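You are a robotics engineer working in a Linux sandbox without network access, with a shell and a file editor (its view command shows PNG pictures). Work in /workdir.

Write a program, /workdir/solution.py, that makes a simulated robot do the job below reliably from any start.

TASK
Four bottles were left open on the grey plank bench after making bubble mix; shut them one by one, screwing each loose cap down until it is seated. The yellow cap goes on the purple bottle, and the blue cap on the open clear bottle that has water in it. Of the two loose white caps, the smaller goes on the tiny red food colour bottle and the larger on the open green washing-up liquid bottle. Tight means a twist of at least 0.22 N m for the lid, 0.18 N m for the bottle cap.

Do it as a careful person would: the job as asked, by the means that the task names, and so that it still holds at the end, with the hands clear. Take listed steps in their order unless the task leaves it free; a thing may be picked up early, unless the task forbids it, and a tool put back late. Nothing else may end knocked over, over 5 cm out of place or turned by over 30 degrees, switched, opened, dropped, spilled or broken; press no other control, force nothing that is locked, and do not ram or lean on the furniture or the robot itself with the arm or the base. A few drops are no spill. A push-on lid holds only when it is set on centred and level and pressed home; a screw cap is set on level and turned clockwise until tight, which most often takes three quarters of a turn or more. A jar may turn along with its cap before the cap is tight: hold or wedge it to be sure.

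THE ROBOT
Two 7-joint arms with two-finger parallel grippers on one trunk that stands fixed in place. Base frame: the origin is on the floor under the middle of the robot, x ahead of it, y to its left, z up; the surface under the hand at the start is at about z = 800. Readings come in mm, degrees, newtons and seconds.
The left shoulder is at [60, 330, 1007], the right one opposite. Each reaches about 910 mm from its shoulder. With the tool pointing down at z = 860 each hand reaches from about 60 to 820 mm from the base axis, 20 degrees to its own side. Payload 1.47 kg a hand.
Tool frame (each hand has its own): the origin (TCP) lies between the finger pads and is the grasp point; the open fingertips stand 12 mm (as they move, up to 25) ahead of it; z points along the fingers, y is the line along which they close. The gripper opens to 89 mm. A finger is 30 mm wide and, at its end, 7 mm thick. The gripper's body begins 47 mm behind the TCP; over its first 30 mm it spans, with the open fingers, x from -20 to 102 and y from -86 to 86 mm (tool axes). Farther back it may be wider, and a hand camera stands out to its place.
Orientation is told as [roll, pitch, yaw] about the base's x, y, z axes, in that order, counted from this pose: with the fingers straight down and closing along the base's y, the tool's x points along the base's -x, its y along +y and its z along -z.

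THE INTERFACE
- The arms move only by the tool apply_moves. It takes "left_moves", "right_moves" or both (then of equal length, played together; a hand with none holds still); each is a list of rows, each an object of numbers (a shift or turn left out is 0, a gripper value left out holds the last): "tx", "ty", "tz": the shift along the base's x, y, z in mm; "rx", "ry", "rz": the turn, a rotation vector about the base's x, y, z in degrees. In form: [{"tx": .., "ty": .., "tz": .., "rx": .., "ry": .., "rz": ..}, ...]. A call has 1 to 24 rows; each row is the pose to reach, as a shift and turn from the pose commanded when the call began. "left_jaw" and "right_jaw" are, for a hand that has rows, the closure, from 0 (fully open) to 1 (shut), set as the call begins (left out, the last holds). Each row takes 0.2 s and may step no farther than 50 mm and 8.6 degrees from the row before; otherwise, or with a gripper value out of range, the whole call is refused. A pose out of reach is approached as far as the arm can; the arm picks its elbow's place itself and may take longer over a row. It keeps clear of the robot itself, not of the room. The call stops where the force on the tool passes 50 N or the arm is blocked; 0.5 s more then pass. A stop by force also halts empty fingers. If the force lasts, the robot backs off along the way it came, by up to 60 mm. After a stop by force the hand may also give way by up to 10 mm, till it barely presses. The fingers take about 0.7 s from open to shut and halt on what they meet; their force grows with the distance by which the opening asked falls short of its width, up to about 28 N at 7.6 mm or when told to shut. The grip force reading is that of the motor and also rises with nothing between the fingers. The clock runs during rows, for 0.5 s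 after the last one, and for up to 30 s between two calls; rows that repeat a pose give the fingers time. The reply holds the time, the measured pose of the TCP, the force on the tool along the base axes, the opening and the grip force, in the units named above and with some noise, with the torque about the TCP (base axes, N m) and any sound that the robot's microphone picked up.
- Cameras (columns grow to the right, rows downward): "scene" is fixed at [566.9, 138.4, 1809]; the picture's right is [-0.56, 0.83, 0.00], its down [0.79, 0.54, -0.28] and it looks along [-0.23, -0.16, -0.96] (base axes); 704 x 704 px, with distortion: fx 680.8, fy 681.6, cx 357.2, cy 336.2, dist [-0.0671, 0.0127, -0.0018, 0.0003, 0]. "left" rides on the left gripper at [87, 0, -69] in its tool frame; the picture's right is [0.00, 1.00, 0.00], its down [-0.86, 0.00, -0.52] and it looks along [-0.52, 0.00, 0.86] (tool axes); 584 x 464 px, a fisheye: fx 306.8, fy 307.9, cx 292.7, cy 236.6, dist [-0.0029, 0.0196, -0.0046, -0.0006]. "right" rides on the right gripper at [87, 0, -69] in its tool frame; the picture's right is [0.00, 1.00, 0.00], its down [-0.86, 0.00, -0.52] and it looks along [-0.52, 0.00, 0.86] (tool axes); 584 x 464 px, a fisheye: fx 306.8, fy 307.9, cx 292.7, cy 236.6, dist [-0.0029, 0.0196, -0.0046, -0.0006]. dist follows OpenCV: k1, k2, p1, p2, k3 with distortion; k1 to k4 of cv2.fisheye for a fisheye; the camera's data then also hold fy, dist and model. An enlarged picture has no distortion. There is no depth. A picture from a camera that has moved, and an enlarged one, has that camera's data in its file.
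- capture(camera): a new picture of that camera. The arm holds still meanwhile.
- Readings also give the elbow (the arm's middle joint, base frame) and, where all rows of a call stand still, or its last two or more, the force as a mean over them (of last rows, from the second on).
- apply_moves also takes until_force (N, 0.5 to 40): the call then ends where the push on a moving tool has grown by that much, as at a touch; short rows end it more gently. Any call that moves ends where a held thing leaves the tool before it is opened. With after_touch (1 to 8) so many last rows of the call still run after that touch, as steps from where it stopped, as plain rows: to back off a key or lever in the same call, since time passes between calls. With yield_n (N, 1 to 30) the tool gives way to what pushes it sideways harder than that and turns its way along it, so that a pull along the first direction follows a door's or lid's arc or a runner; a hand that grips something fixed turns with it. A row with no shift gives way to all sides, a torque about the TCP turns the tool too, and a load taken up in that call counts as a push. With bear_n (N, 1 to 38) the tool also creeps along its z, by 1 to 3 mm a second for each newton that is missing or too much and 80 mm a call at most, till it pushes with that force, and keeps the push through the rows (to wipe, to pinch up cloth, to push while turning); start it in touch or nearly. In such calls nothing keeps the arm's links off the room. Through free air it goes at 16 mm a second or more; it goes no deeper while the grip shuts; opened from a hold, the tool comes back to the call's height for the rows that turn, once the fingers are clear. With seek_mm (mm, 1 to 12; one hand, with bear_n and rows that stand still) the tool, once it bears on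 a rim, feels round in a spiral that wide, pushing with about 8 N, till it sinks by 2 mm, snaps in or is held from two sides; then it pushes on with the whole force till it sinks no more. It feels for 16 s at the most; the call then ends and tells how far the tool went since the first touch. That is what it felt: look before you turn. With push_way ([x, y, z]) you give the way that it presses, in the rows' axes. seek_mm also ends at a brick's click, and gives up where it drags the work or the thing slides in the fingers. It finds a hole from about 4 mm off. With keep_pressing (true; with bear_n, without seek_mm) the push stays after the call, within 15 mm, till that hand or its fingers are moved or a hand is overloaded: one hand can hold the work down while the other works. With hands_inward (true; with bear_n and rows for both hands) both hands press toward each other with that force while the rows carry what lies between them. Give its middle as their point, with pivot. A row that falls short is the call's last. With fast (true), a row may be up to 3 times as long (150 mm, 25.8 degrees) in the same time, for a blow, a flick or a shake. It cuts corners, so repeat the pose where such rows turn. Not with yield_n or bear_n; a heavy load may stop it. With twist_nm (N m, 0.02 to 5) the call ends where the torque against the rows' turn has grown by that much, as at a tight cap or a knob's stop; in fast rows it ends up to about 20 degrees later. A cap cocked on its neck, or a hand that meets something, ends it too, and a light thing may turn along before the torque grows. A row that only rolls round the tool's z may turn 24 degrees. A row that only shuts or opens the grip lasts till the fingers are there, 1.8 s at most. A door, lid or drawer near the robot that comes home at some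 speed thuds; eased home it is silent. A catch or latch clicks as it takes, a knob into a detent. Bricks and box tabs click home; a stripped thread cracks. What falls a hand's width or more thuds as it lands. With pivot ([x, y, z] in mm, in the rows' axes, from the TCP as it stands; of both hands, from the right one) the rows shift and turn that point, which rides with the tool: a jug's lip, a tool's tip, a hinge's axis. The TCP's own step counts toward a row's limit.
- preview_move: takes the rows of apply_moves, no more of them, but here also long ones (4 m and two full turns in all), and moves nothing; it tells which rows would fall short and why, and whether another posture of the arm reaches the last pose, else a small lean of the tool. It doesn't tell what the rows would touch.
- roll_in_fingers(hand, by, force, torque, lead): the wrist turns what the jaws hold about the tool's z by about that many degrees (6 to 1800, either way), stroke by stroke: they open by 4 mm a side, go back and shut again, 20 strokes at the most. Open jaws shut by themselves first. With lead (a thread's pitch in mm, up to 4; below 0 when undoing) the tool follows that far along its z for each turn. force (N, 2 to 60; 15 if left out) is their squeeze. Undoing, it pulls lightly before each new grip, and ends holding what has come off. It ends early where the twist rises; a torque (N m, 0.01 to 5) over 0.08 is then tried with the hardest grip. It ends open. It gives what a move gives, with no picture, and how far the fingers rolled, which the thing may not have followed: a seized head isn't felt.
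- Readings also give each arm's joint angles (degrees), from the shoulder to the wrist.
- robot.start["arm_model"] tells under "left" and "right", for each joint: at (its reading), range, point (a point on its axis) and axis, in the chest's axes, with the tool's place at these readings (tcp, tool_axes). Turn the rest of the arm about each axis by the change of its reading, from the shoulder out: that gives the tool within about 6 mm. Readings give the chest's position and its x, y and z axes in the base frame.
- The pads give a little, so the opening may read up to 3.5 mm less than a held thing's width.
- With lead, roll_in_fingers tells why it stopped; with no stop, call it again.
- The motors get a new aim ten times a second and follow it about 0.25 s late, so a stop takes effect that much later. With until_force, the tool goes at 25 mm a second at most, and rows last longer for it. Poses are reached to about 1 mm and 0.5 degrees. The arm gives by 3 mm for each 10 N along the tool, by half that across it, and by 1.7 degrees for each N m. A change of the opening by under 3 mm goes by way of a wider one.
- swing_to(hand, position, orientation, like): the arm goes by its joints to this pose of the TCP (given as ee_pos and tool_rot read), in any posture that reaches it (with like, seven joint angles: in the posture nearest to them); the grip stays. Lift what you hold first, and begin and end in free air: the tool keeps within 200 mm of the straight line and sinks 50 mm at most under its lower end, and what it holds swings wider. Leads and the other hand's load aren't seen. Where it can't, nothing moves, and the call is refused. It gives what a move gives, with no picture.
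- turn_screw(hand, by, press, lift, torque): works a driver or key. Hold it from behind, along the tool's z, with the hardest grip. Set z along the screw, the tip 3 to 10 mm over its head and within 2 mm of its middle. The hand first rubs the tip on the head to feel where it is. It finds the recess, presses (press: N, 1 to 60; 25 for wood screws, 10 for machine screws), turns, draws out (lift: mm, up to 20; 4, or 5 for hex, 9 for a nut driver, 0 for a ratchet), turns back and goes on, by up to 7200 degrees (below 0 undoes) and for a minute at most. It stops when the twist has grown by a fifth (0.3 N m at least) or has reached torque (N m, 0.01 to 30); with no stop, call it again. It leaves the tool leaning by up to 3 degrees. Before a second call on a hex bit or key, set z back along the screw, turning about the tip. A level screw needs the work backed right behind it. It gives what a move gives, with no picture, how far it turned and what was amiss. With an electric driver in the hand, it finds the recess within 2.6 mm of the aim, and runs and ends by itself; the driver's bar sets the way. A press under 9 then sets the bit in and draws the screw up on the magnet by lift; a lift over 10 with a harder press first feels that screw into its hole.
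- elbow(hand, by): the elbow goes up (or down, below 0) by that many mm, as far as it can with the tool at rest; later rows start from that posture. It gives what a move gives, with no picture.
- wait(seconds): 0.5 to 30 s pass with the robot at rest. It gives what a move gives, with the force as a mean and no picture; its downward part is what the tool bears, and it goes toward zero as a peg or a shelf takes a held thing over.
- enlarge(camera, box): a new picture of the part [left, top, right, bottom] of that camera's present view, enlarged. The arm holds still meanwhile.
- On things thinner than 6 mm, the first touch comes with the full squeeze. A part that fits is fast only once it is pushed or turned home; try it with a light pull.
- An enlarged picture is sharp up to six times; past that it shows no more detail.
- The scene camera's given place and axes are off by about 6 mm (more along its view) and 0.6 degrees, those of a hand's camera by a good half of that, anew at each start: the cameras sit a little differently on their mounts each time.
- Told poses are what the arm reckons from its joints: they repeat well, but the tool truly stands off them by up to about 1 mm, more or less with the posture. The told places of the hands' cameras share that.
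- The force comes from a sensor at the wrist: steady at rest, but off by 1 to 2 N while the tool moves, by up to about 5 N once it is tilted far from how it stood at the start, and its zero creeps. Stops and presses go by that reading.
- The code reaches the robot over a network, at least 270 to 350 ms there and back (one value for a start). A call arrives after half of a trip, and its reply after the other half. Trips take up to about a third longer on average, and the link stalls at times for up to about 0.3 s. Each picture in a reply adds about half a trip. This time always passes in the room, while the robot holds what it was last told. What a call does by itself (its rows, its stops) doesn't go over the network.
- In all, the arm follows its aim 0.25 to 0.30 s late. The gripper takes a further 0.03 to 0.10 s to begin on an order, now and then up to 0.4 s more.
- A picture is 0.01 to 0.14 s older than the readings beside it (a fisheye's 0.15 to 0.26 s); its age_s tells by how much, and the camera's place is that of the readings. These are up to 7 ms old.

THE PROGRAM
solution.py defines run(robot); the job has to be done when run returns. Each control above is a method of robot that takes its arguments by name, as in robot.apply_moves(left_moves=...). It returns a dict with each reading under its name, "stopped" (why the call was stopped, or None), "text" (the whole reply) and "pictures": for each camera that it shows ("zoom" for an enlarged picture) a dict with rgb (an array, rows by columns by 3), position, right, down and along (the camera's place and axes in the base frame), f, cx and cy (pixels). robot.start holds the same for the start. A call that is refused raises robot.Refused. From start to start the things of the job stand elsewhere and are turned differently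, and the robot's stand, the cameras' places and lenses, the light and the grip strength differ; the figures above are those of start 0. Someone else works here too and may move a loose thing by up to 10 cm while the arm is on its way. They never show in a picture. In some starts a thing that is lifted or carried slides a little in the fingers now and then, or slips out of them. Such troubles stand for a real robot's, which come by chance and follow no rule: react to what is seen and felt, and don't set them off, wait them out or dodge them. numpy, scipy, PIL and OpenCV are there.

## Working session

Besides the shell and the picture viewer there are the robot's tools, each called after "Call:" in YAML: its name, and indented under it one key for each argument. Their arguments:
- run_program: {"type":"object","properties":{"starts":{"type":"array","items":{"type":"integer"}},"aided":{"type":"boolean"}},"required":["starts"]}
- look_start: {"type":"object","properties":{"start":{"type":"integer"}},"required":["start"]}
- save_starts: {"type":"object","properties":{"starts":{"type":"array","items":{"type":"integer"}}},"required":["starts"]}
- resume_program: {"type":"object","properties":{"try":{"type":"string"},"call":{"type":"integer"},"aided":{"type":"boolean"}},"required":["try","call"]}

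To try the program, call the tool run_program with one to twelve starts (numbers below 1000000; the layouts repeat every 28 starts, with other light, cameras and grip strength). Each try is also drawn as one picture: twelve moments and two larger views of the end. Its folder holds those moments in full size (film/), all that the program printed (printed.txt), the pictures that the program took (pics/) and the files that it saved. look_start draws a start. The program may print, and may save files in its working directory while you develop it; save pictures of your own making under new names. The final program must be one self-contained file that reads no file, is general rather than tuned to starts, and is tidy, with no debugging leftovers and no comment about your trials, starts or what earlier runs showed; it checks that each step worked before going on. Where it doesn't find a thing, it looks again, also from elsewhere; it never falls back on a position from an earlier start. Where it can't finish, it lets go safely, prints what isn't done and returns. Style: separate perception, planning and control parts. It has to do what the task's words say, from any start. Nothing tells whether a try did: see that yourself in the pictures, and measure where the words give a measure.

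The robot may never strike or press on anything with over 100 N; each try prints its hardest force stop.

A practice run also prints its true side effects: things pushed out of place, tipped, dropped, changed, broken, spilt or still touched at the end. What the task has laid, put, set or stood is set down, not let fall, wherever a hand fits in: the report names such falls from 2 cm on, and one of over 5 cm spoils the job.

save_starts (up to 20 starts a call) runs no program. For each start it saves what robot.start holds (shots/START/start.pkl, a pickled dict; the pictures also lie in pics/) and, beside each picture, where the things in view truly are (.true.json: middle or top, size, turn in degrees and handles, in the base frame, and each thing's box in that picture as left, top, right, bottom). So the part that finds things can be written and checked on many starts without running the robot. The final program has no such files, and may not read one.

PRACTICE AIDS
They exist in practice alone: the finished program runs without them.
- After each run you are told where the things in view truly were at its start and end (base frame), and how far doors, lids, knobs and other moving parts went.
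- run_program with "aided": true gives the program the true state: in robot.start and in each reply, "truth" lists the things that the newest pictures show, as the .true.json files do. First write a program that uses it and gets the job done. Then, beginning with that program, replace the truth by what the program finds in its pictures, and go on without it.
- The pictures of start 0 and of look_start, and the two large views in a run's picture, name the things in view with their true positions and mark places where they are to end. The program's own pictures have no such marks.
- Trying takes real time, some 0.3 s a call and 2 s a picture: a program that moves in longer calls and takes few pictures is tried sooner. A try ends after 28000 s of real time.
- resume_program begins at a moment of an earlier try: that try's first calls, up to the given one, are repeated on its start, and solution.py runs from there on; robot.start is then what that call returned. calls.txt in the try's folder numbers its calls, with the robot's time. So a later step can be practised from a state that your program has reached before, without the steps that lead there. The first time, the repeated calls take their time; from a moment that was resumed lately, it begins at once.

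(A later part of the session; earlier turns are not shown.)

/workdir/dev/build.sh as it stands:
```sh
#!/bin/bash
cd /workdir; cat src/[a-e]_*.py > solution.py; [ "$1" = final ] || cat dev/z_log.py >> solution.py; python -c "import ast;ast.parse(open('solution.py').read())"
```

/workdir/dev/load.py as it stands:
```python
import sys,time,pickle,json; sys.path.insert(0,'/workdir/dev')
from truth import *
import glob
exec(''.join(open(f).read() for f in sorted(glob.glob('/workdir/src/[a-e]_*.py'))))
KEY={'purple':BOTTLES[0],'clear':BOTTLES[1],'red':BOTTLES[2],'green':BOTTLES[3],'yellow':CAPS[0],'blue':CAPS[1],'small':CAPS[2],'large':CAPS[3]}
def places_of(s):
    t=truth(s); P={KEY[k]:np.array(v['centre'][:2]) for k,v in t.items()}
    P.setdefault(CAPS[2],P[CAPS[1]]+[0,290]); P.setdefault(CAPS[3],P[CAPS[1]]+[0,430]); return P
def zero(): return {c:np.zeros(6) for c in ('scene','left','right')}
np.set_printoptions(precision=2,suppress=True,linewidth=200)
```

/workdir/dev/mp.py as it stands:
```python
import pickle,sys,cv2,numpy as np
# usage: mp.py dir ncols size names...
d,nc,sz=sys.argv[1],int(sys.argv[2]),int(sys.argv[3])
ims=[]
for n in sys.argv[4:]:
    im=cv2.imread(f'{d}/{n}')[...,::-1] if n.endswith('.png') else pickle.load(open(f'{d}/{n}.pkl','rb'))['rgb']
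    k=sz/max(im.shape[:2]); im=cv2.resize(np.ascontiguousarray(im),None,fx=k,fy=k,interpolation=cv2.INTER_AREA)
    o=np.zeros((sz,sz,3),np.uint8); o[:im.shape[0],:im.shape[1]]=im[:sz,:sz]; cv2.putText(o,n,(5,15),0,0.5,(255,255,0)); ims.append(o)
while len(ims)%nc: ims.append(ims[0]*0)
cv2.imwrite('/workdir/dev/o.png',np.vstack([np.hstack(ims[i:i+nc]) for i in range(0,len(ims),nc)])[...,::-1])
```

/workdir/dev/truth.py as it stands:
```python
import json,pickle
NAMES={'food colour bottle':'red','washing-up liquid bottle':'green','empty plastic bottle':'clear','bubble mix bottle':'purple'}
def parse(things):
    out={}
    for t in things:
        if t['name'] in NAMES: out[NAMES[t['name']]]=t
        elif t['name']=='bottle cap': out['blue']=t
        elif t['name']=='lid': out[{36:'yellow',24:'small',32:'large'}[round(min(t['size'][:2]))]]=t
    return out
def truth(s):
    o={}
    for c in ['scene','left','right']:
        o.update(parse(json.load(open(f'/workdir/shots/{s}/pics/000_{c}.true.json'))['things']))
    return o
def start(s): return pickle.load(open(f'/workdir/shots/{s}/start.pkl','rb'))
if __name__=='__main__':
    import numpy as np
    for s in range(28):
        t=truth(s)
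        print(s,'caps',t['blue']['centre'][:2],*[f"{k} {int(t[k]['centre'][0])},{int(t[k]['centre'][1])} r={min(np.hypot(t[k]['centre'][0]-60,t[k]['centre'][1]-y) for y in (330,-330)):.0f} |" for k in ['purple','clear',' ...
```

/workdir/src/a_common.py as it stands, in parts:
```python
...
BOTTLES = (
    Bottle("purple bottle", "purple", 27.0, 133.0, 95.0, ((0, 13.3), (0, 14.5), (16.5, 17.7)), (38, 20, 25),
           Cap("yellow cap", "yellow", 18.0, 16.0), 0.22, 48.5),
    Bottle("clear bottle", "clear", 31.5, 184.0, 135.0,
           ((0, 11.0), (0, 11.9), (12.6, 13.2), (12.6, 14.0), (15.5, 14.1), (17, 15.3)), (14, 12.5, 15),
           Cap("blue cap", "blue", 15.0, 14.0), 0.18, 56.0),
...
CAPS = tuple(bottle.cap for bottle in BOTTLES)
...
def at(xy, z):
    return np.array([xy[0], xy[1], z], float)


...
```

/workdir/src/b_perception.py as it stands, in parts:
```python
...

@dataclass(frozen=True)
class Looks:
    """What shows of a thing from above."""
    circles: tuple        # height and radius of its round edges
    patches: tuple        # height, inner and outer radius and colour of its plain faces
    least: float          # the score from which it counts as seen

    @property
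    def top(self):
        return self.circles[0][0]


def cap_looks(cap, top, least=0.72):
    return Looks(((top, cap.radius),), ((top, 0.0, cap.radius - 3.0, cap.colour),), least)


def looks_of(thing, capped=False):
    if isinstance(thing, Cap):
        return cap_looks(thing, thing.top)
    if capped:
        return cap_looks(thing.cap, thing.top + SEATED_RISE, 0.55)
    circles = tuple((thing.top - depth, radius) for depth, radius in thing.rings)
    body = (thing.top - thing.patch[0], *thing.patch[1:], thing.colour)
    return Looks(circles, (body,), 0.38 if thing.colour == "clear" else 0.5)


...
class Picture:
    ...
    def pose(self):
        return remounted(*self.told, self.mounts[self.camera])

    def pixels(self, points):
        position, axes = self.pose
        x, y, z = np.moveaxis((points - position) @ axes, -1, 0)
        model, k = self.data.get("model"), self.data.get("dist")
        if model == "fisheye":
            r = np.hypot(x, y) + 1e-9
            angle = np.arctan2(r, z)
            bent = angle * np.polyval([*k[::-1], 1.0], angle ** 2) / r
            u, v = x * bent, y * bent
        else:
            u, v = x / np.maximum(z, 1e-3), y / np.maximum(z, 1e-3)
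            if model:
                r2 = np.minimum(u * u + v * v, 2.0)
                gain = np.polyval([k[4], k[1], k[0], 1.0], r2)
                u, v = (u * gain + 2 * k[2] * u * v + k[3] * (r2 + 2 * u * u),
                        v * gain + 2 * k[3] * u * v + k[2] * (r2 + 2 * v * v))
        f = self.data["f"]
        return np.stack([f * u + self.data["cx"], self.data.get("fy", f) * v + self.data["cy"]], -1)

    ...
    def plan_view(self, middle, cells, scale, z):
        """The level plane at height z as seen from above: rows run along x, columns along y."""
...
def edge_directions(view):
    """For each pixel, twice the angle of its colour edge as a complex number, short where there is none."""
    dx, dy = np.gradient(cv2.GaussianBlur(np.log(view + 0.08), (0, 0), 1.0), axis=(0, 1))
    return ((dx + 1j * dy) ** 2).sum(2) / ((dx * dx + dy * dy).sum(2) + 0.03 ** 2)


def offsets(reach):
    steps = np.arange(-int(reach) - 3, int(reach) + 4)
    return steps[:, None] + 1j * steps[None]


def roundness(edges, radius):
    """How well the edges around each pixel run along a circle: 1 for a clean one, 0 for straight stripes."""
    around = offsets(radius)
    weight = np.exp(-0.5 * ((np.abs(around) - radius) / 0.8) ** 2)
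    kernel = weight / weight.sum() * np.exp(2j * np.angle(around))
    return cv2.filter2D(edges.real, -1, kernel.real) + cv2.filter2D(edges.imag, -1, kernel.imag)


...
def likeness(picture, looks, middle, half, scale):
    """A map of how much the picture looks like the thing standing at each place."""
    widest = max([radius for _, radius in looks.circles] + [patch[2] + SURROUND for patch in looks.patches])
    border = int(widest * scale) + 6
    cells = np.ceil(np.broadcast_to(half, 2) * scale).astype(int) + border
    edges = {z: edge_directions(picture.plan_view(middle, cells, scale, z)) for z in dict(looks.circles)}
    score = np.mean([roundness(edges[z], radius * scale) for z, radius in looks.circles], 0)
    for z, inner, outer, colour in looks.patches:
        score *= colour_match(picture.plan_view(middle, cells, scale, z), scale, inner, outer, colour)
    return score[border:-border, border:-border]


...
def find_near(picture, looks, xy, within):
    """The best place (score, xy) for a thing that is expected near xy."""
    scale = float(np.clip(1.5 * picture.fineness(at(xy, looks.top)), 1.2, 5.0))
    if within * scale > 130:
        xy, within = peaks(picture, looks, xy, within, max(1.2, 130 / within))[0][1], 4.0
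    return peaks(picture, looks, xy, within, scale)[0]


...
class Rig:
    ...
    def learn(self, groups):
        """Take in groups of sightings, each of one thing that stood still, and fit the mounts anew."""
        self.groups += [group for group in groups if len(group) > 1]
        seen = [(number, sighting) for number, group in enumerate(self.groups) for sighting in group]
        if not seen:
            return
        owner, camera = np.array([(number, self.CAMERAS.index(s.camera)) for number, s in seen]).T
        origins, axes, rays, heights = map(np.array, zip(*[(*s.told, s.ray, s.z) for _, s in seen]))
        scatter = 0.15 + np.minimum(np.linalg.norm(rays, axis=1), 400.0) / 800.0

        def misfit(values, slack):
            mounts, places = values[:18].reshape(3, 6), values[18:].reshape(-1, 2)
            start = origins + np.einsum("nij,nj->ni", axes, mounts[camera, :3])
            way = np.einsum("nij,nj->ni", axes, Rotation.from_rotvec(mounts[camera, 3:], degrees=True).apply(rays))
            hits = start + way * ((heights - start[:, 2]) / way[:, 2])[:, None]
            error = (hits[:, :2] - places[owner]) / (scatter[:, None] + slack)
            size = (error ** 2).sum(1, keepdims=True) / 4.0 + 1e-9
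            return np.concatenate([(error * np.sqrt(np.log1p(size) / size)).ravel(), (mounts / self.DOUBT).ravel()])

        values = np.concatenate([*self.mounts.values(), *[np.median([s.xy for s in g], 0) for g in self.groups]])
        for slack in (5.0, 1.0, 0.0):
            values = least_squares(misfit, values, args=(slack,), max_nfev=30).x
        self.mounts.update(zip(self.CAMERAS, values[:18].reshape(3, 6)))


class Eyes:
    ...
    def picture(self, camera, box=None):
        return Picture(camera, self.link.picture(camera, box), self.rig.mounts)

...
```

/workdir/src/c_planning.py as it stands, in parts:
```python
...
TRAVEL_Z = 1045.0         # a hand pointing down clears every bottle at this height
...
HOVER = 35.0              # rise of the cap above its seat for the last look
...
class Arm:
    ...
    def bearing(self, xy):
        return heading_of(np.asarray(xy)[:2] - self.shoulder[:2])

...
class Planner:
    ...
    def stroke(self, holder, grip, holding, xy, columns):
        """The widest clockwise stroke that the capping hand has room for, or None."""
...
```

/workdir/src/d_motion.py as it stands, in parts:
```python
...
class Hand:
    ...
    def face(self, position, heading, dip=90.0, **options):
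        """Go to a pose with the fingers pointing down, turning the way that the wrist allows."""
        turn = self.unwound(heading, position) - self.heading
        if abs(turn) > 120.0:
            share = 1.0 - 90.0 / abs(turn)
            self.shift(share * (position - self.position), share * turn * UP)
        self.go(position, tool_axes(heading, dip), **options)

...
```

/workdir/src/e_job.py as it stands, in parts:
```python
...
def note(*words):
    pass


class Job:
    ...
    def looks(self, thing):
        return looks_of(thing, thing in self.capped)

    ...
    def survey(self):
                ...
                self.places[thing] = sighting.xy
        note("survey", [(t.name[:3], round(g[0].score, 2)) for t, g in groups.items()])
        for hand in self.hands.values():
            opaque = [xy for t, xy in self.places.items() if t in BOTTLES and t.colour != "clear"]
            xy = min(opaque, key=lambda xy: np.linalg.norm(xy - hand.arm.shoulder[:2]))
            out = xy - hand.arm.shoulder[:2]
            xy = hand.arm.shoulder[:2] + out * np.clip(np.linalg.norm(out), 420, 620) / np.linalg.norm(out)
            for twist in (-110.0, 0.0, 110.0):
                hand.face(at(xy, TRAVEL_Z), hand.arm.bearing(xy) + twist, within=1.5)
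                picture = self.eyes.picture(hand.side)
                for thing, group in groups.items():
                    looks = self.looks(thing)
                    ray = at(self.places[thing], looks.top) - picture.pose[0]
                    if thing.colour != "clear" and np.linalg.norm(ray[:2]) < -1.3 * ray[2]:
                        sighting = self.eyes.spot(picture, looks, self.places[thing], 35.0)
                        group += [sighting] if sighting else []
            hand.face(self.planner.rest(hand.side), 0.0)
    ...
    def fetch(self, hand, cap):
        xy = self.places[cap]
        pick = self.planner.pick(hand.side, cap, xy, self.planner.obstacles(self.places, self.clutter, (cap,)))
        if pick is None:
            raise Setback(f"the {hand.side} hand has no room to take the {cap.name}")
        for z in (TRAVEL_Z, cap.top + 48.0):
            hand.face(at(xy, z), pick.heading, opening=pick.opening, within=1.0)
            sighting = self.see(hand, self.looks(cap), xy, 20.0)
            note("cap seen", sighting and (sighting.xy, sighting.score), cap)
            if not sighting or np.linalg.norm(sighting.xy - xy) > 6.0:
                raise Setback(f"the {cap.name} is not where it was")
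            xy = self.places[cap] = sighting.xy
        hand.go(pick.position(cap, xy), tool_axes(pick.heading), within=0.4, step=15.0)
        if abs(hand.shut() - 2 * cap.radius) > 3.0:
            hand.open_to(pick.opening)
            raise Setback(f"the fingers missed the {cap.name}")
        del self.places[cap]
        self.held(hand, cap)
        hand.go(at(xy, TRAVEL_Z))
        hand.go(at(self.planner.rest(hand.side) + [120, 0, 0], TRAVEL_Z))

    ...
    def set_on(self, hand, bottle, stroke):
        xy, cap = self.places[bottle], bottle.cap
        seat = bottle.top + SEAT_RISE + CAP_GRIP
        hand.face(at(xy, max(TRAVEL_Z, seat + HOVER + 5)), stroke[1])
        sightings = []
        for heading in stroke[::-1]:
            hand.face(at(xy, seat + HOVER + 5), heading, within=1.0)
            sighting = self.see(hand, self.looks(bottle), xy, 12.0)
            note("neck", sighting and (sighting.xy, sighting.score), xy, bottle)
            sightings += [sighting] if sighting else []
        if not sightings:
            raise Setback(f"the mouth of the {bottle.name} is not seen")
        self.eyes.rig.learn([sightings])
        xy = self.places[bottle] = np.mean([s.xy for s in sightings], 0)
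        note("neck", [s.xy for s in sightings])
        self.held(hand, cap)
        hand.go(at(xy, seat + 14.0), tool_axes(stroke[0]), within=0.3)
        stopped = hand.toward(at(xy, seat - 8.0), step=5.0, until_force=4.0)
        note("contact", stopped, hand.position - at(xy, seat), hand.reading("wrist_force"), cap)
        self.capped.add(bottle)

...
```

Call:
run_program:
  starts: [2]
  aided: true

```text
start 2: the program ran to its end; ended at 67 s after 36 calls; force stops 0; side effects: none; picture: runs/013_start2/film.png
truly, at the start (base frame, mm): food colour bottle middle [574.0, 210.0, 836.0], turned -22.0 degrees; washing-up liquid bottle middle [652.0, 35.0, 881.0], turned 17.0 degrees; empty plastic bottle middle [498.0, -18.0, 892.0], turned 136.0 degrees; bubble mix bottle middle [492.0, -239.0, 866.0], turned 69.0 degrees; lid middle [390.0, 200.0, 808.0], turned -90.0 degrees; bottle cap middle [390.0, -230.0, 807.0], turned -90.0 degrees; lid middle [390.0, 60.0, 808.0], turned -90.0 degrees; lid middle [390.0, -90.0, 808.0], turned -90.0 degrees
truly, at the end (base frame, mm): food colour bottle middle [574.0, 210.0, 836.0], turned -22.0 degrees; washing-up liquid bottle middle [652.0, 35.0, 881.0], turned 17.0 degrees; empty plastic bottle middle [498.0, -18.0, 892.0], turned 136.0 degrees; bubble mix bottle middle [492.0, -239.0, 866.0], turned 69.0 degrees; lid middle [390.0, -90.0, 808.0], turned -90.0 degrees; bottle cap middle [390.0, -230.0, 807.0], turned -90.0 degrees; lid middle [390.0, 60.0, 808.0], turned -90.0 degrees; lid middle [390.0, 200.0, 808.0], turned -90.0 degrees; shallow bowl middle [760.0, -220.0, 822.0], turned -90.0 degrees; bottle base middle [605.0, 500.0, 812.0], turned -80.0 degrees; bottomless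 bottle middle [725.0, 400.0, 880.0], turned -60.0 degrees; teaspoon middle [720.0, -360.0, 807.0], turned -10.0 degrees
[11 7s] survey [('pur', 0.84), ('cle', 0.76), ('red', 0.91), ('gre', 0.85), ('yel', 0.82), ('blu', 0.8), ('sma', 0.83), ('lar', 0.82)]
[27 55s] purple bottle 4 [ 492.2 -239.9] [0.3 0.2] <pur [ 492. -239.  866.] y69.0 t0>
[27 55s] clear bottle 1 [498. -19.2] [0. 0.] <cle [498. -18. 892.] y136.0 t0>
[27 55s] red bottle 4 [574.4 209.4] [0.2 0.2] <red [574. 210. 836.] y-22.0 t0>
[27 55s] green bottle 3 [652.6 34. ] [0.2 0.3] <gre [652.  35. 881.] y17.0 t0>
[27 55s] yellow cap 3 [391.2 -90.8] [0.4 0.4] <yel [390. -90. 808.] y-90.0 t0>
[27 55s] blue cap 4 [ 390.7 -230.2] [0.1 0.3] <blu [ 390. -230.  807.] y-90.0 t0>
[27 55s] small white cap 4 [391.  59.2] [0.3 0.3] <whi [390.  60. 808.] y-90.0 t0>
[27 55s] large white cap 4 [390.5 199.3] [0.4 0.1] <whi [390. 200. 808.] y-90.0 t0>
[27 55s] {'scene': ([ 0.7, 3.1, -4.9, -0.1, -0.4, 0.4]), 'left': ([-4.2, 3.7, -1.4, -0.1, -0.2, -0.2]), 'right': ([ 1.8, 0.1, -4.7, -0.5, -0. , 0.2])}
[28 55s] plan purple bottle left -36.0 [ 492.2 -239.9] [101.8 -78.2]
[32 62s] cap seen (([389.1, -91.1]), 0.8824387788772583) <yel [390. -90. 808.] y-90.0 t0>
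[35 65s] cap seen None <yel [390. -90. 808.] y-90.0 t0>
SETBACK purple bottle the yellow cap is not where it was
[35 65s] state <pur [ 492. -239.  866.] y69.0 t0> <yel [390. -90. 808.] y-90.0 t0>
```

```bash
cd /workdir && ls runs/013_start2/pics | tail -12; cat runs/013_start2/pics/$(ls runs/013_start2/pics | grep zoom.json | tail -1); cd runs/013_start2/pics && python ../../../dev/mp.py . 3 600 $(ls | grep png | tail -5) $(ls | grep 'zoom.png' | sed -n 5p)
```

```text
036_scene.json
036_scene.png
040_right.json
040_right.png
041_zoom.json
041_zoom.png
043_right.json
043_right.png
044_zoom.json
044_zoom.png
045_scene.json
045_scene.png
{"position": [474.2, -112.7, 932.6], "right": [-0.2414, -0.9704, -0.0054], "down": [-0.8307, 0.2037, 0.5183], "along": [-0.5017, 0.1296, -0.8552], "f": 897.2, "cx": 304.5, "cy": 210.8, "age_s": 0.22}
```

View /workdir/dev/o.png

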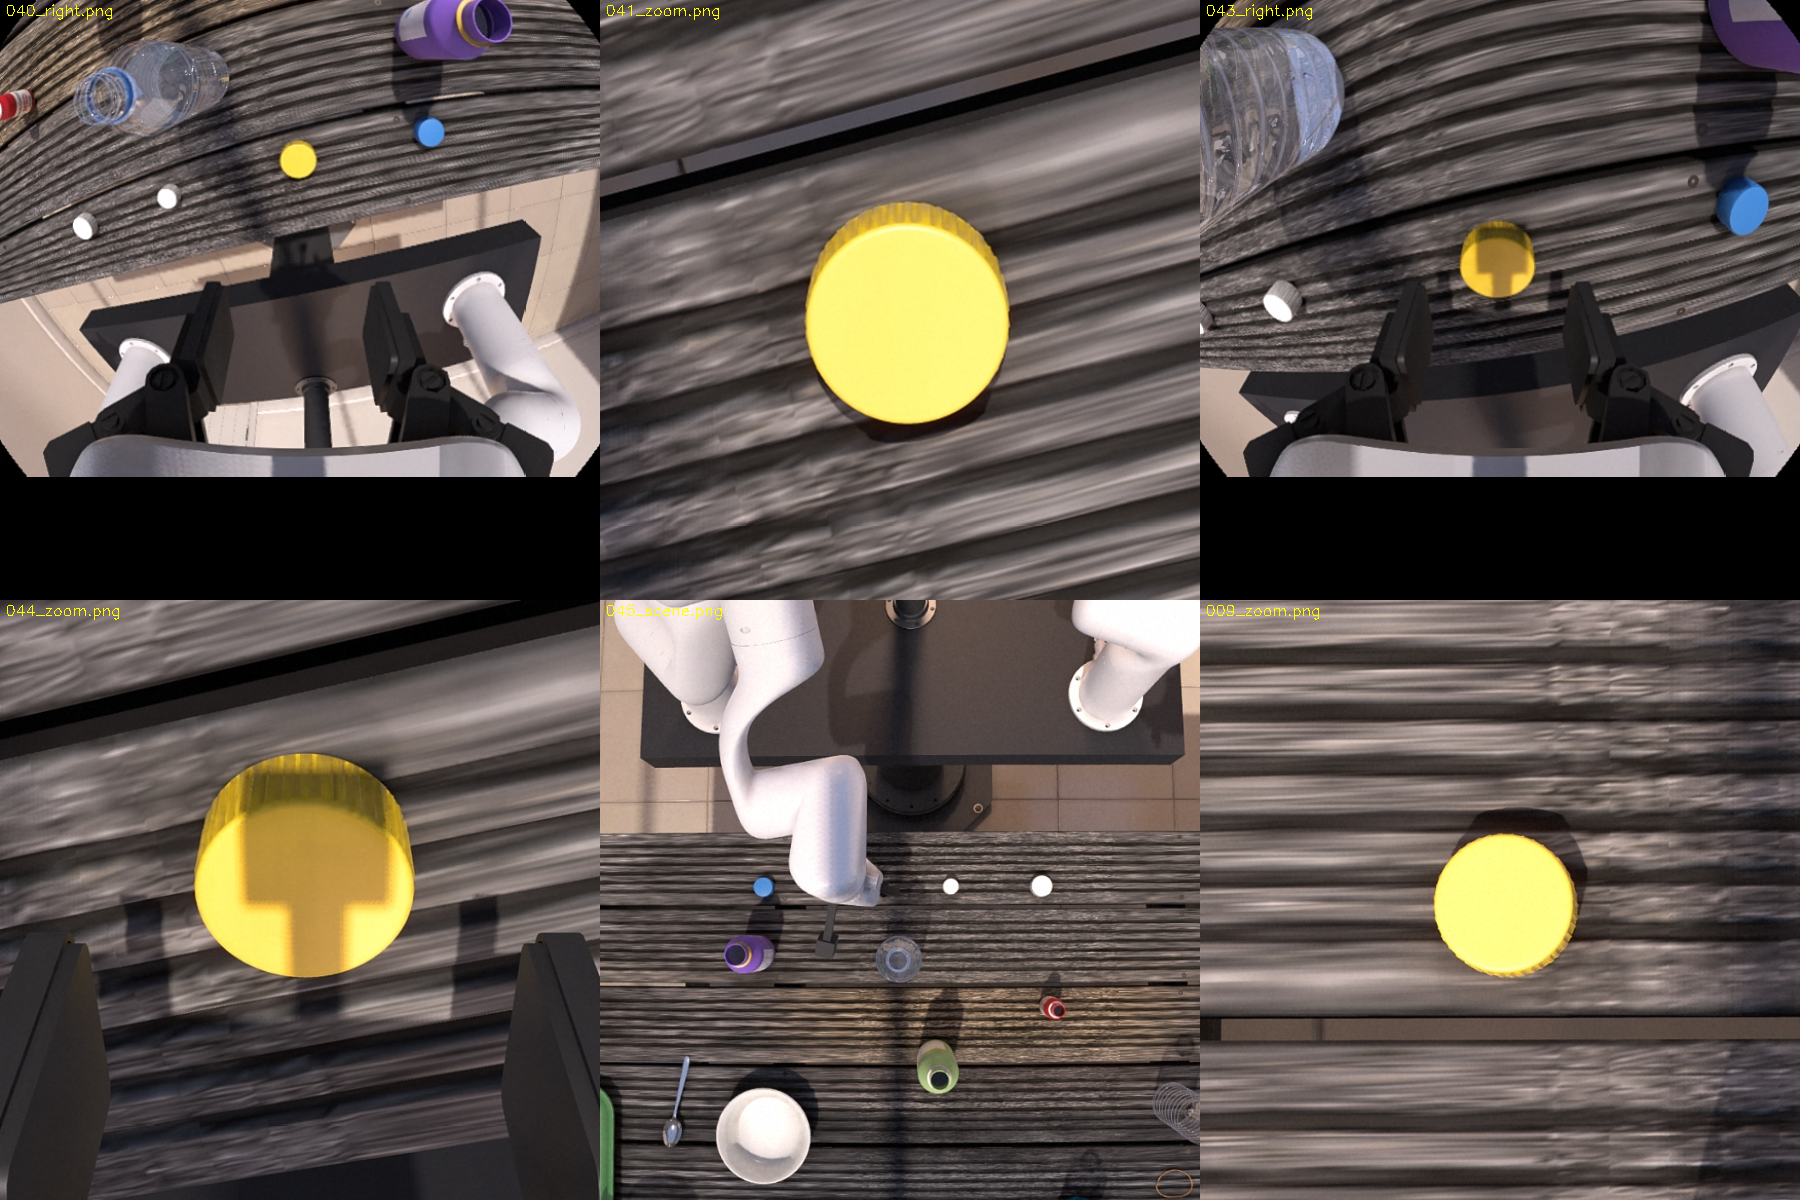

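```bash
cd /workdir && python - <<'E'
s=open('/workdir/src/b_perception.py').read()
s=s.replace('''    circles: tuple        # height and radius of its round edges
''','''    circles: tuple        # height and radius of its round edges, and which part of them shows
''')
s=s.replace('''@dataclass(frozen=True)
class Looks:''','''WHOLE, NEAR_HALF, FAR_HALF = 0, 1, -1


@dataclass(frozen=True)
class Looks:''')
s=s.replace('''    return Looks(((top, cap.radius),), ((top, 0.0, cap.radius - 3.0, cap.colour),), least)
''','''    outline = (top - 1.0, cap.radius - 0.1, FAR_HALF), (top - cap.height, cap.radius - 0.1, NEAR_HALF)
    return Looks(outline, ((top, 0.0, cap.radius - 3.0, cap.colour),), least)
''')
s=s.replace("circles = tuple((thing.top - depth, radius) for","circles = tuple((thing.top - depth, radius, WHOLE) for")
s=s.replace('''def roundness(edges, radius):
    """How well the edges around each pixel run along a circle: 1 for a clean one, 0 for straight stripes."""
    around = offsets(radius)
    weight = np.exp(-0.5 * ((np.abs(around) - radius) / 0.8) ** 2)
''','''def roundness(edges, radius, facing):
    """How well the edges around each pixel run along a circle: 1 for a clean one, 0 for straight stripes.

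    With a direction in `facing` (a complex number), only that half of the circle counts.
    """
    around = offsets(radius)
    weight = np.exp(-0.5 * ((np.abs(around) - radius) / 0.8) ** 2) * ((around * np.conj(facing)).real >= 0)
''')
s=s.replace('''    widest = max([radius for _, radius in looks.circles] +''','''    widest = max([circle[1] for circle in looks.circles] +''')
s=s.replace('''    edges = {z: edge_directions(picture.plan_view(middle, cells, scale, z)) for z in dict(looks.circles)}
    score = np.mean([roundness(edges[z], radius * scale) for z, radius in looks.circles], 0)
''','''    facing, circles = complex(*(picture.pose[0][:2] - middle)), looks.circles
    if abs(facing) < 1.5 * np.max(half):
        facing, circles = 0j, [circle for circle in circles if circle[2] != NEAR_HALF]
    edges = {z: edge_directions(picture.plan_view(middle, cells, scale, z)) for z in {c[0] for c in circles}}
    score = np.mean([roundness(edges[z], radius * scale, part * facing) for z, radius, part in circles], 0)
''')
open('/workdir/src/b_perception.py','w').write(s)
E
cat >> dev/load.py <<'E'
def load_pic(path,mounts=None,camera=None):
    d=json.load(open(path+'.json')); d={k:(np.array(v) if isinstance(v,list) else v) for k,v in d.items()}
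    d['rgb']=np.ascontiguousarray(cv2.imread(path+'.png')[...,::-1])
    return Picture(camera or path.split('_')[-1].replace('zoom','scene'),d,mounts or zero())
E
cat > dev/t11.py <<'E'
exec(open('/workdir/dev/load.py').read())
M={'scene': np.array([ 0.7, 3.1, -4.9, -0.1, -0.4, 0.4]), 'left': np.array([-4.2, 3.7, -1.4, -0.1, -0.2, -0.2]), 'right': np.array([ 1.8, 0.1, -4.7, -0.5, -0. , 0.2])}
for n,c in [('040_right','right'),('041_zoom','right'),('043_right','right'),('044_zoom','right'),('009_zoom','scene')]:
    p=load_pic('runs/013_start2/pics/'+n,M,c); print(n,find_near(p,looks_of(CAPS[0]),np.array([390.,-90]),6))
    if 'zoom' in n:
      print(np.array([[find_near(p,Looks(((816-b,r,-1),(800,r,1)),(),0),np.array([390.,-90]),6)[0] for r in (17.4,17.6,17.8,18,18.2)] for b in (0,.5,1,1.5,2)]))
E
python dev/t11.py
```

```text
040_right (0.9147239327430725, array([389.62, -90.58]))
041_zoom (0.9175625443458557, array([389.07, -91.2 ]))
[[0.88 0.92 0.92 0.85 0.7 ]
 [0.84 0.91 0.92 0.88 0.76]
 [0.8  0.9  0.92 0.9  0.8 ]
 [0.75 0.87 0.92 0.91 0.84]
 [0.7  0.84 0.91 0.91 0.87]]
043_right (0.8756653070449829, array([389.67, -91.02]))
044_zoom (0.9085112810134888, array([389.35, -91.24]))
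[[0.88 0.91 0.86 0.72 0.57]
 [0.76 0.89 0.91 0.84 0.68]
 [0.6  0.78 0.89 0.89 0.79]
 [0.6  0.62 0.79 0.89 0.87]
 [0.61 0.62 0.63 0.79 0.87]]
009_zoom (0.8607208728790283, array([390.56, -89.94]))
[[0.81 0.86 0.87 0.82 0.74]
 [0.82 0.85 0.87 0.83 0.75]
 [0.83 0.85 0.87 0.84 0.76]
 [0.84 0.84 0.87 0.85 0.77]
 [0.85 0.84 0.87 0.85 0.79]]
```

```bash
cd /workdir && sed -i 's/outline = (top - 1.0, cap.radius - 0.1, FAR_HALF), (top - cap.height, cap.radius - 0.1, NEAR_HALF)/outline = (top - 0.7, cap.radius - 0.25, FAR_HALF), (top - cap.height, cap.radius - 0.25, NEAR_HALF)/' src/b_perception.py && dev/build.sh
```

```text
(no output)
```

Call:
run_program:
  starts: [2]
  aided: true

```text
start 2: the program ran to its end; ended at 106 s after 60 calls; force stops 0; side effects: mix bottle is still touched; mix bottle/cap is still touched; picture: runs/014_start2/film.png
truly, at the start (base frame, mm): food colour bottle middle [574.0, 210.0, 836.0], turned -22.0 degrees; washing-up liquid bottle middle [652.0, 35.0, 881.0], turned 17.0 degrees; empty plastic bottle middle [498.0, -18.0, 892.0], turned 136.0 degrees; bubble mix bottle middle [492.0, -239.0, 866.0], turned 69.0 degrees; lid middle [390.0, 200.0, 808.0], turned -90.0 degrees; bottle cap middle [390.0, -230.0, 807.0], turned -90.0 degrees; lid middle [390.0, 60.0, 808.0], turned -90.0 degrees; lid middle [390.0, -90.0, 808.0], turned -90.0 degrees
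truly, at the end (base frame, mm): food colour bottle middle [574.0, 210.0, 836.0], turned -22.0 degrees; washing-up liquid bottle middle [652.0, 35.0, 881.0], turned 17.0 degrees; empty plastic bottle middle [498.0, -18.0, 892.0], turned 136.0 degrees; bubble mix bottle middle [492.0, -239.0, 866.0], turned 69.0 degrees; lid middle [493.0, -240.0, 972.0], turned 25.0 degrees; shallow bowl middle [760.0, -220.0, 822.0], turned -90.0 degrees; teaspoon middle [720.0, -360.0, 807.0], turned -10.0 degrees; lid middle [390.0, 60.0, 808.0], turned -90.0 degrees; sponge middle [610.0, -550.0, 816.0]; lid middle [390.0, 200.0, 808.0], turned -90.0 degrees
[11 7s] survey [('pur', 0.84), ('cle', 0.76), ('red', 0.91), ('gre', 0.85), ('yel', 0.87), ('blu', 0.9), ('sma', 0.93), ('lar', 0.92)]
[27 54s] purple bottle 4 [ 492.1 -239.8] [0.2 0.2] <pur [ 492. -239.  866.] y69.0 t0>
[27 54s] clear bottle 1 [497.8 -19. ] [0. 0.] <cle [498. -18. 892.] y136.0 t0>
[27 54s] red bottle 4 [574.4 209.5] [0.1 0.2] <red [574. 210. 836.] y-22.0 t0>
[27 54s] green bottle 3 [652.  34.4] [0. 0.2] <gre [652.  35. 881.] y17.0 t0>
[27 54s] yellow cap 3 [390.9 -90.8] [0.3 0.1] <yel [390. -90. 808.] y-90.0 t0>
[27 54s] blue cap 4 [ 390.9 -230.6] [0.3 0.1] <blu [ 390. -230.  807.] y-90.0 t0>
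[27 54s] small white cap 4 [390.6 59.1] [0.2 0.1] <whi [390.  60. 808.] y-90.0 t0>
[27 54s] large white cap 4 [390.4 199.4] [0.2 0.2] <whi [390. 200. 808.] y-90.0 t0>
[27 54s] {'scene': ([ 1.3, 1.2, -4.1, -0.2, -0.5, 0.4]), 'left': ([-4. , 3.8, -0.7, -0. , -0.2, -0. ]), 'right': ([ 1.4, 0.4, -3.5, -0.3, 0.1, -0. ])}
[28 54s] plan purple bottle left -36.0 [ 492.1 -239.8] [101.8 -78.2]
[31 59s] cap seen (([389.9, -91.3]), 0.9199494123458862) <yel [390. -90. 808.] y-90.0 t0>
[34 63s] cap seen (([389.8, -91.3]), 0.8970310091972351) <yel [390. -90. 808.] y-90.0 t0>
[40 71s] held 0.86 [-0.7 1.1 -0. ] 35.3 <yel [390. -91. 808.] y-91.0 t0>
[44 81s] refresh blue cap [ 390.9 -230.6] None
[46 81s] overhead (([ 491.8, -239.3]), 0.7706697583198547) [ 492.1 -239.8] <pur [ 492. -239.  866.] y69.0 t0>
[48 85s] refresh blue cap [ 390.9 -230.6] None
[50 90s] holding 51.8 9.1 [-1.7 0.  1.4] <pur [ 492. -239.  866.] y69.0 t0>
[55 96s] neck None [ 492.1 -239.8] <pur [ 492. -239.  866.] y69.0 t0>
[59 104s] neck None [ 492.1 -239.8] <pur [ 492. -239.  866.] y69.0 t0>
SETBACK purple bottle the mouth of the purple bottle is not seen
[59 104s] state <pur [ 492. -239.  866.] y69.0 t0> <yel [ 493. -240.  972.] y25.0 t1>
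```

```bash
cd /workdir && cd runs/014_start2/pics && ls | grep png | tail -14 | tr '\n' ' '; python ../../../dev/mp.py . 4 480 $(ls | grep png | tail -12)
```

```text
039_zoom.png 042_right.png 043_zoom.png 050_right.png 051_zoom.png 056_scene.png 057_left.png 058_zoom.png 060_scene.png 067_right.png 068_zoom.png 072_right.png 073_zoom.png 074_scene.png 
```

View /workdir/dev/o.png

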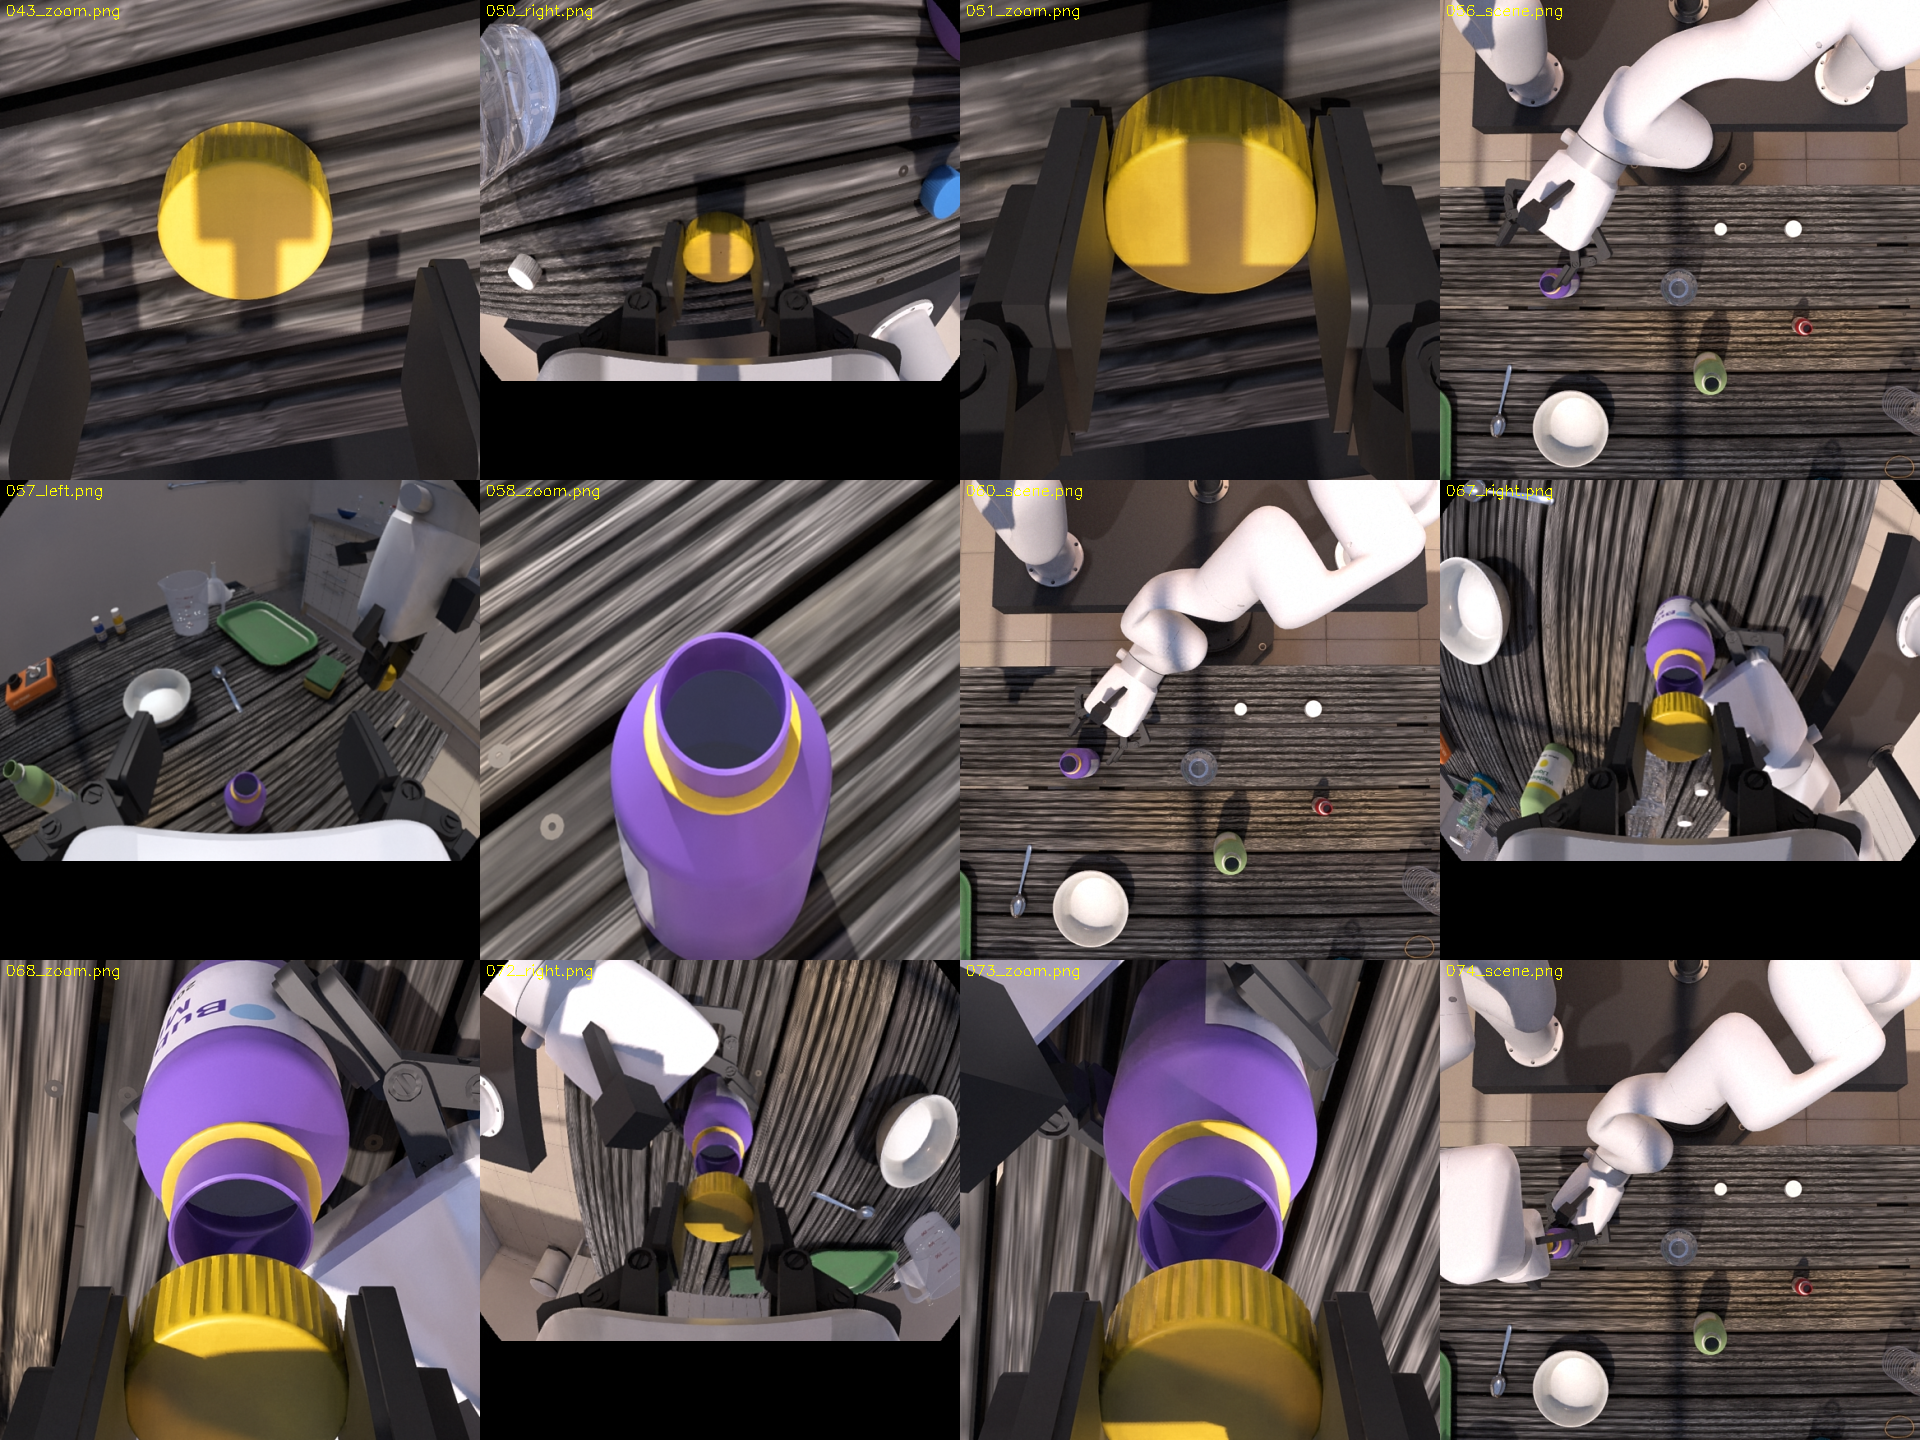

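```bash
cd /workdir && cat > dev/t11.py <<'E'
exec(open('/workdir/dev/load.py').read())
for off in (0,-0.5,0.5):
  print(off)
  for a,b,th,xy in [('013_start2/pics/040_right','013_start2/pics/041_zoom',CAPS[0],[390.,-90]),('013_start2/pics/043_right','013_start2/pics/044_zoom',CAPS[0],[390.,-90]),('014_start2/pics/057_left','014_start2/pics/058_zoom',BOTTLES[0],[492.,-239]),
     ('013_start2/pics/003_scene','013_start2/pics/004_zoom',BOTTLES[0],[492.,-239]),('013_start2/pics/003_scene','013_start2/pics/009_zoom',CAPS[0],[390.,-90])]:
    r=[]
    for n in (a,b):
        try: p=load_pic('runs/'+n)
        except Exception as e: print(e); continue
        p.data['cx']+=off; p.data['cy']+=off
        r.append(find_near(p,looks_of(th),np.array(xy),14))
    print(a[-9:],[round(x[0],2) for x in r],r[0][1]-r[-1][1])
E
ls runs/013_start2/pics | head -12 | tr '\n' ' '; python dev/t11.py
```

```text
000_left.json 000_left.png 000_right.json 000_right.png 000_scene.json 000_scene.png 004_scene.json 004_scene.png 005_zoom.json 005_zoom.png 006_zoom.json 006_zoom.png 0
040_right [0.9, 0.87] [0.65 0.65]
043_right [0.66, 0.48] [-0.54  0.41]
/057_left [0.82, 0.76] [ 0.95 -0.17]
[Errno 2] No such file or directory: 'runs/013_start2/pics/003_scene.json'
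[Errno 2] No such file or directory: 'runs/013_start2/pics/004_zoom.json'Traceback (most recent call last):
  File "/workdir/dev/t11.py", line 12, in <module>
    print(a[-9:],[round(x[0],2) for x in r],r[0][1]-r[-1][1])
                                            ~^^^
IndexError: list index out of range
```

```bash
cd /workdir && cat > dev/t11.py <<'E'
exec(open('/workdir/dev/load.py').read())
M={'scene': np.array([ 0.7, 3.1, -4.9, -0.1, -0.4, 0.4]), 'left': np.array([-4.2, 3.7, -1.4, -0.1, -0.2, -0.2]), 'right': np.array([ 1.8, 0.1, -4.7, -0.5, -0. , 0.2])}
for off in (0,-0.5,0.5):
  print(off)
  for a,b,th,xy in [('013_start2/pics/040_right','013_start2/pics/041_zoom',CAPS[0],[390.,-90]),('013_start2/pics/043_right','013_start2/pics/044_zoom',CAPS[0],[390.,-90]),('014_start2/pics/050_right','014_start2/pics/051_zoom',CAPS[0],[390.,-90]),('014_start2/pics/057_left','014_start2/pics/058_zoom',BOTTLES[0],[492.,-239]),
     ('013_start2/pics/004_scene','013_start2/pics/005_zoom',BOTTLES[0],[492.,-239]),('013_start2/pics/004_scene','013_start2/pics/009_zoom',CAPS[0],[390.,-90]),('013_start2/pics/004_scene','013_start2/pics/007_zoom',BOTTLES[2],[574.,210])]:
    r=[]
    for n in (a,b):
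        p=load_pic('runs/'+n,M,a.split('_')[-1])
        p.data['cx']+=off; p.data['cy']+=off
        r.append(find_near(p,looks_of(th),np.array(xy),8))
    print(a[-9:],[round(x[0],2) for x in r],r[0][1]-r[-1][1])
E
python dev/t11.py
```

```text
0
040_right [0.92, 0.92] [0.5  0.67]
043_right [0.87, 0.9] [0.34 0.19]
050_right [0.87, 0.83] [0.46 0.19]
/057_left [0.82, 0.77] [0.67 0.07]
004_scene [0.88, 0.78] [-0.46 -0.23]
004_scene [0.93, 0.87] [-0.69 -0.71]
004_scene [0.8, 0.9] [-0.4  -0.86]
-0.5
040_right [0.92, 0.92] [-0.01  0.38]
043_right [0.88, 0.9] [0.08 0.05]
050_right [0.86, 0.83] [0.19 0.03]
/057_left [0.82, 0.77] [0.07 0.02]
004_scene [0.88, 0.78] [0.07 0.3 ]
004_scene [0.93, 0.87] [-0.19 -0.14]
004_scene [0.81, 0.9] [ 0.22 -0.4 ]
0.5
040_right [0.92, 0.92] [1.11 0.99]
043_right [0.87, 0.91] [0.56 0.33]
050_right [0.88, 0.84] [0.67 0.24]
/057_left [0.82, 0.77] [ 1.28 -0.13]
004_scene [0.88, 0.78] [-0.93 -0.72]
004_scene [0.92, 0.87] [-1.24 -1.24]
004_scene [0.82, 0.9] [-0.92 -1.36]
```

```bash
cd /workdir && python - <<'E'
s=open('/workdir/src/b_perception.py').read()
s=s.replace('''self.data.get("fy", f) * v + self.data["cy"]], -1)''','''self.data.get("fy", f) * v + self.data["cy"]], -1) - 0.5''')
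s=s.replace("scatter = 0.15 + np.minimum(np.linalg.norm(rays, axis=1), 400.0) / 800.0","scatter = np.clip(np.linalg.norm(rays, axis=1), 150.0, 400.0) / 1000.0")
open('/workdir/src/b_perception.py','w').write(s)
s=open('/workdir/src/e_job.py').read()
s=s.replace("hand.face(at(xy, TRAVEL_Z), hand.arm.bearing(xy) + twist, within=1.5)","hand.face(at(xy, 1020.0), hand.arm.bearing(xy) + twist, within=1.5)")
s=s.replace('''        for z in (TRAVEL_Z, cap.top + 48.0):
''','''        sightings = []
        for z in (TRAVEL_Z, cap.top + 42.0):
''')
s=s.replace('''            xy = self.places[cap] = sighting.xy
''','''            xy = self.places[cap] = sighting.xy
            sightings.append(sighting)
        self.eyes.rig.learn([sightings])
        xy = sighting.xy
        note("cap at", [s.xy for s in sightings])
''')
s=s.replace("hand.face(at(xy, max(TRAVEL_Z, seat + HOVER + 5)), stroke[1])","hand.face(at(xy, max(TRAVEL_Z, bottle.top + 82)), stroke[1])")
s=s.replace("hand.face(at(xy, seat + HOVER + 5), heading, within=1.0)","hand.face(at(xy, bottle.top + 82), heading, within=1.0)")
open('/workdir/src/e_job.py','w').write(s)
E
dev/build.sh
```

```text
(no output)
```

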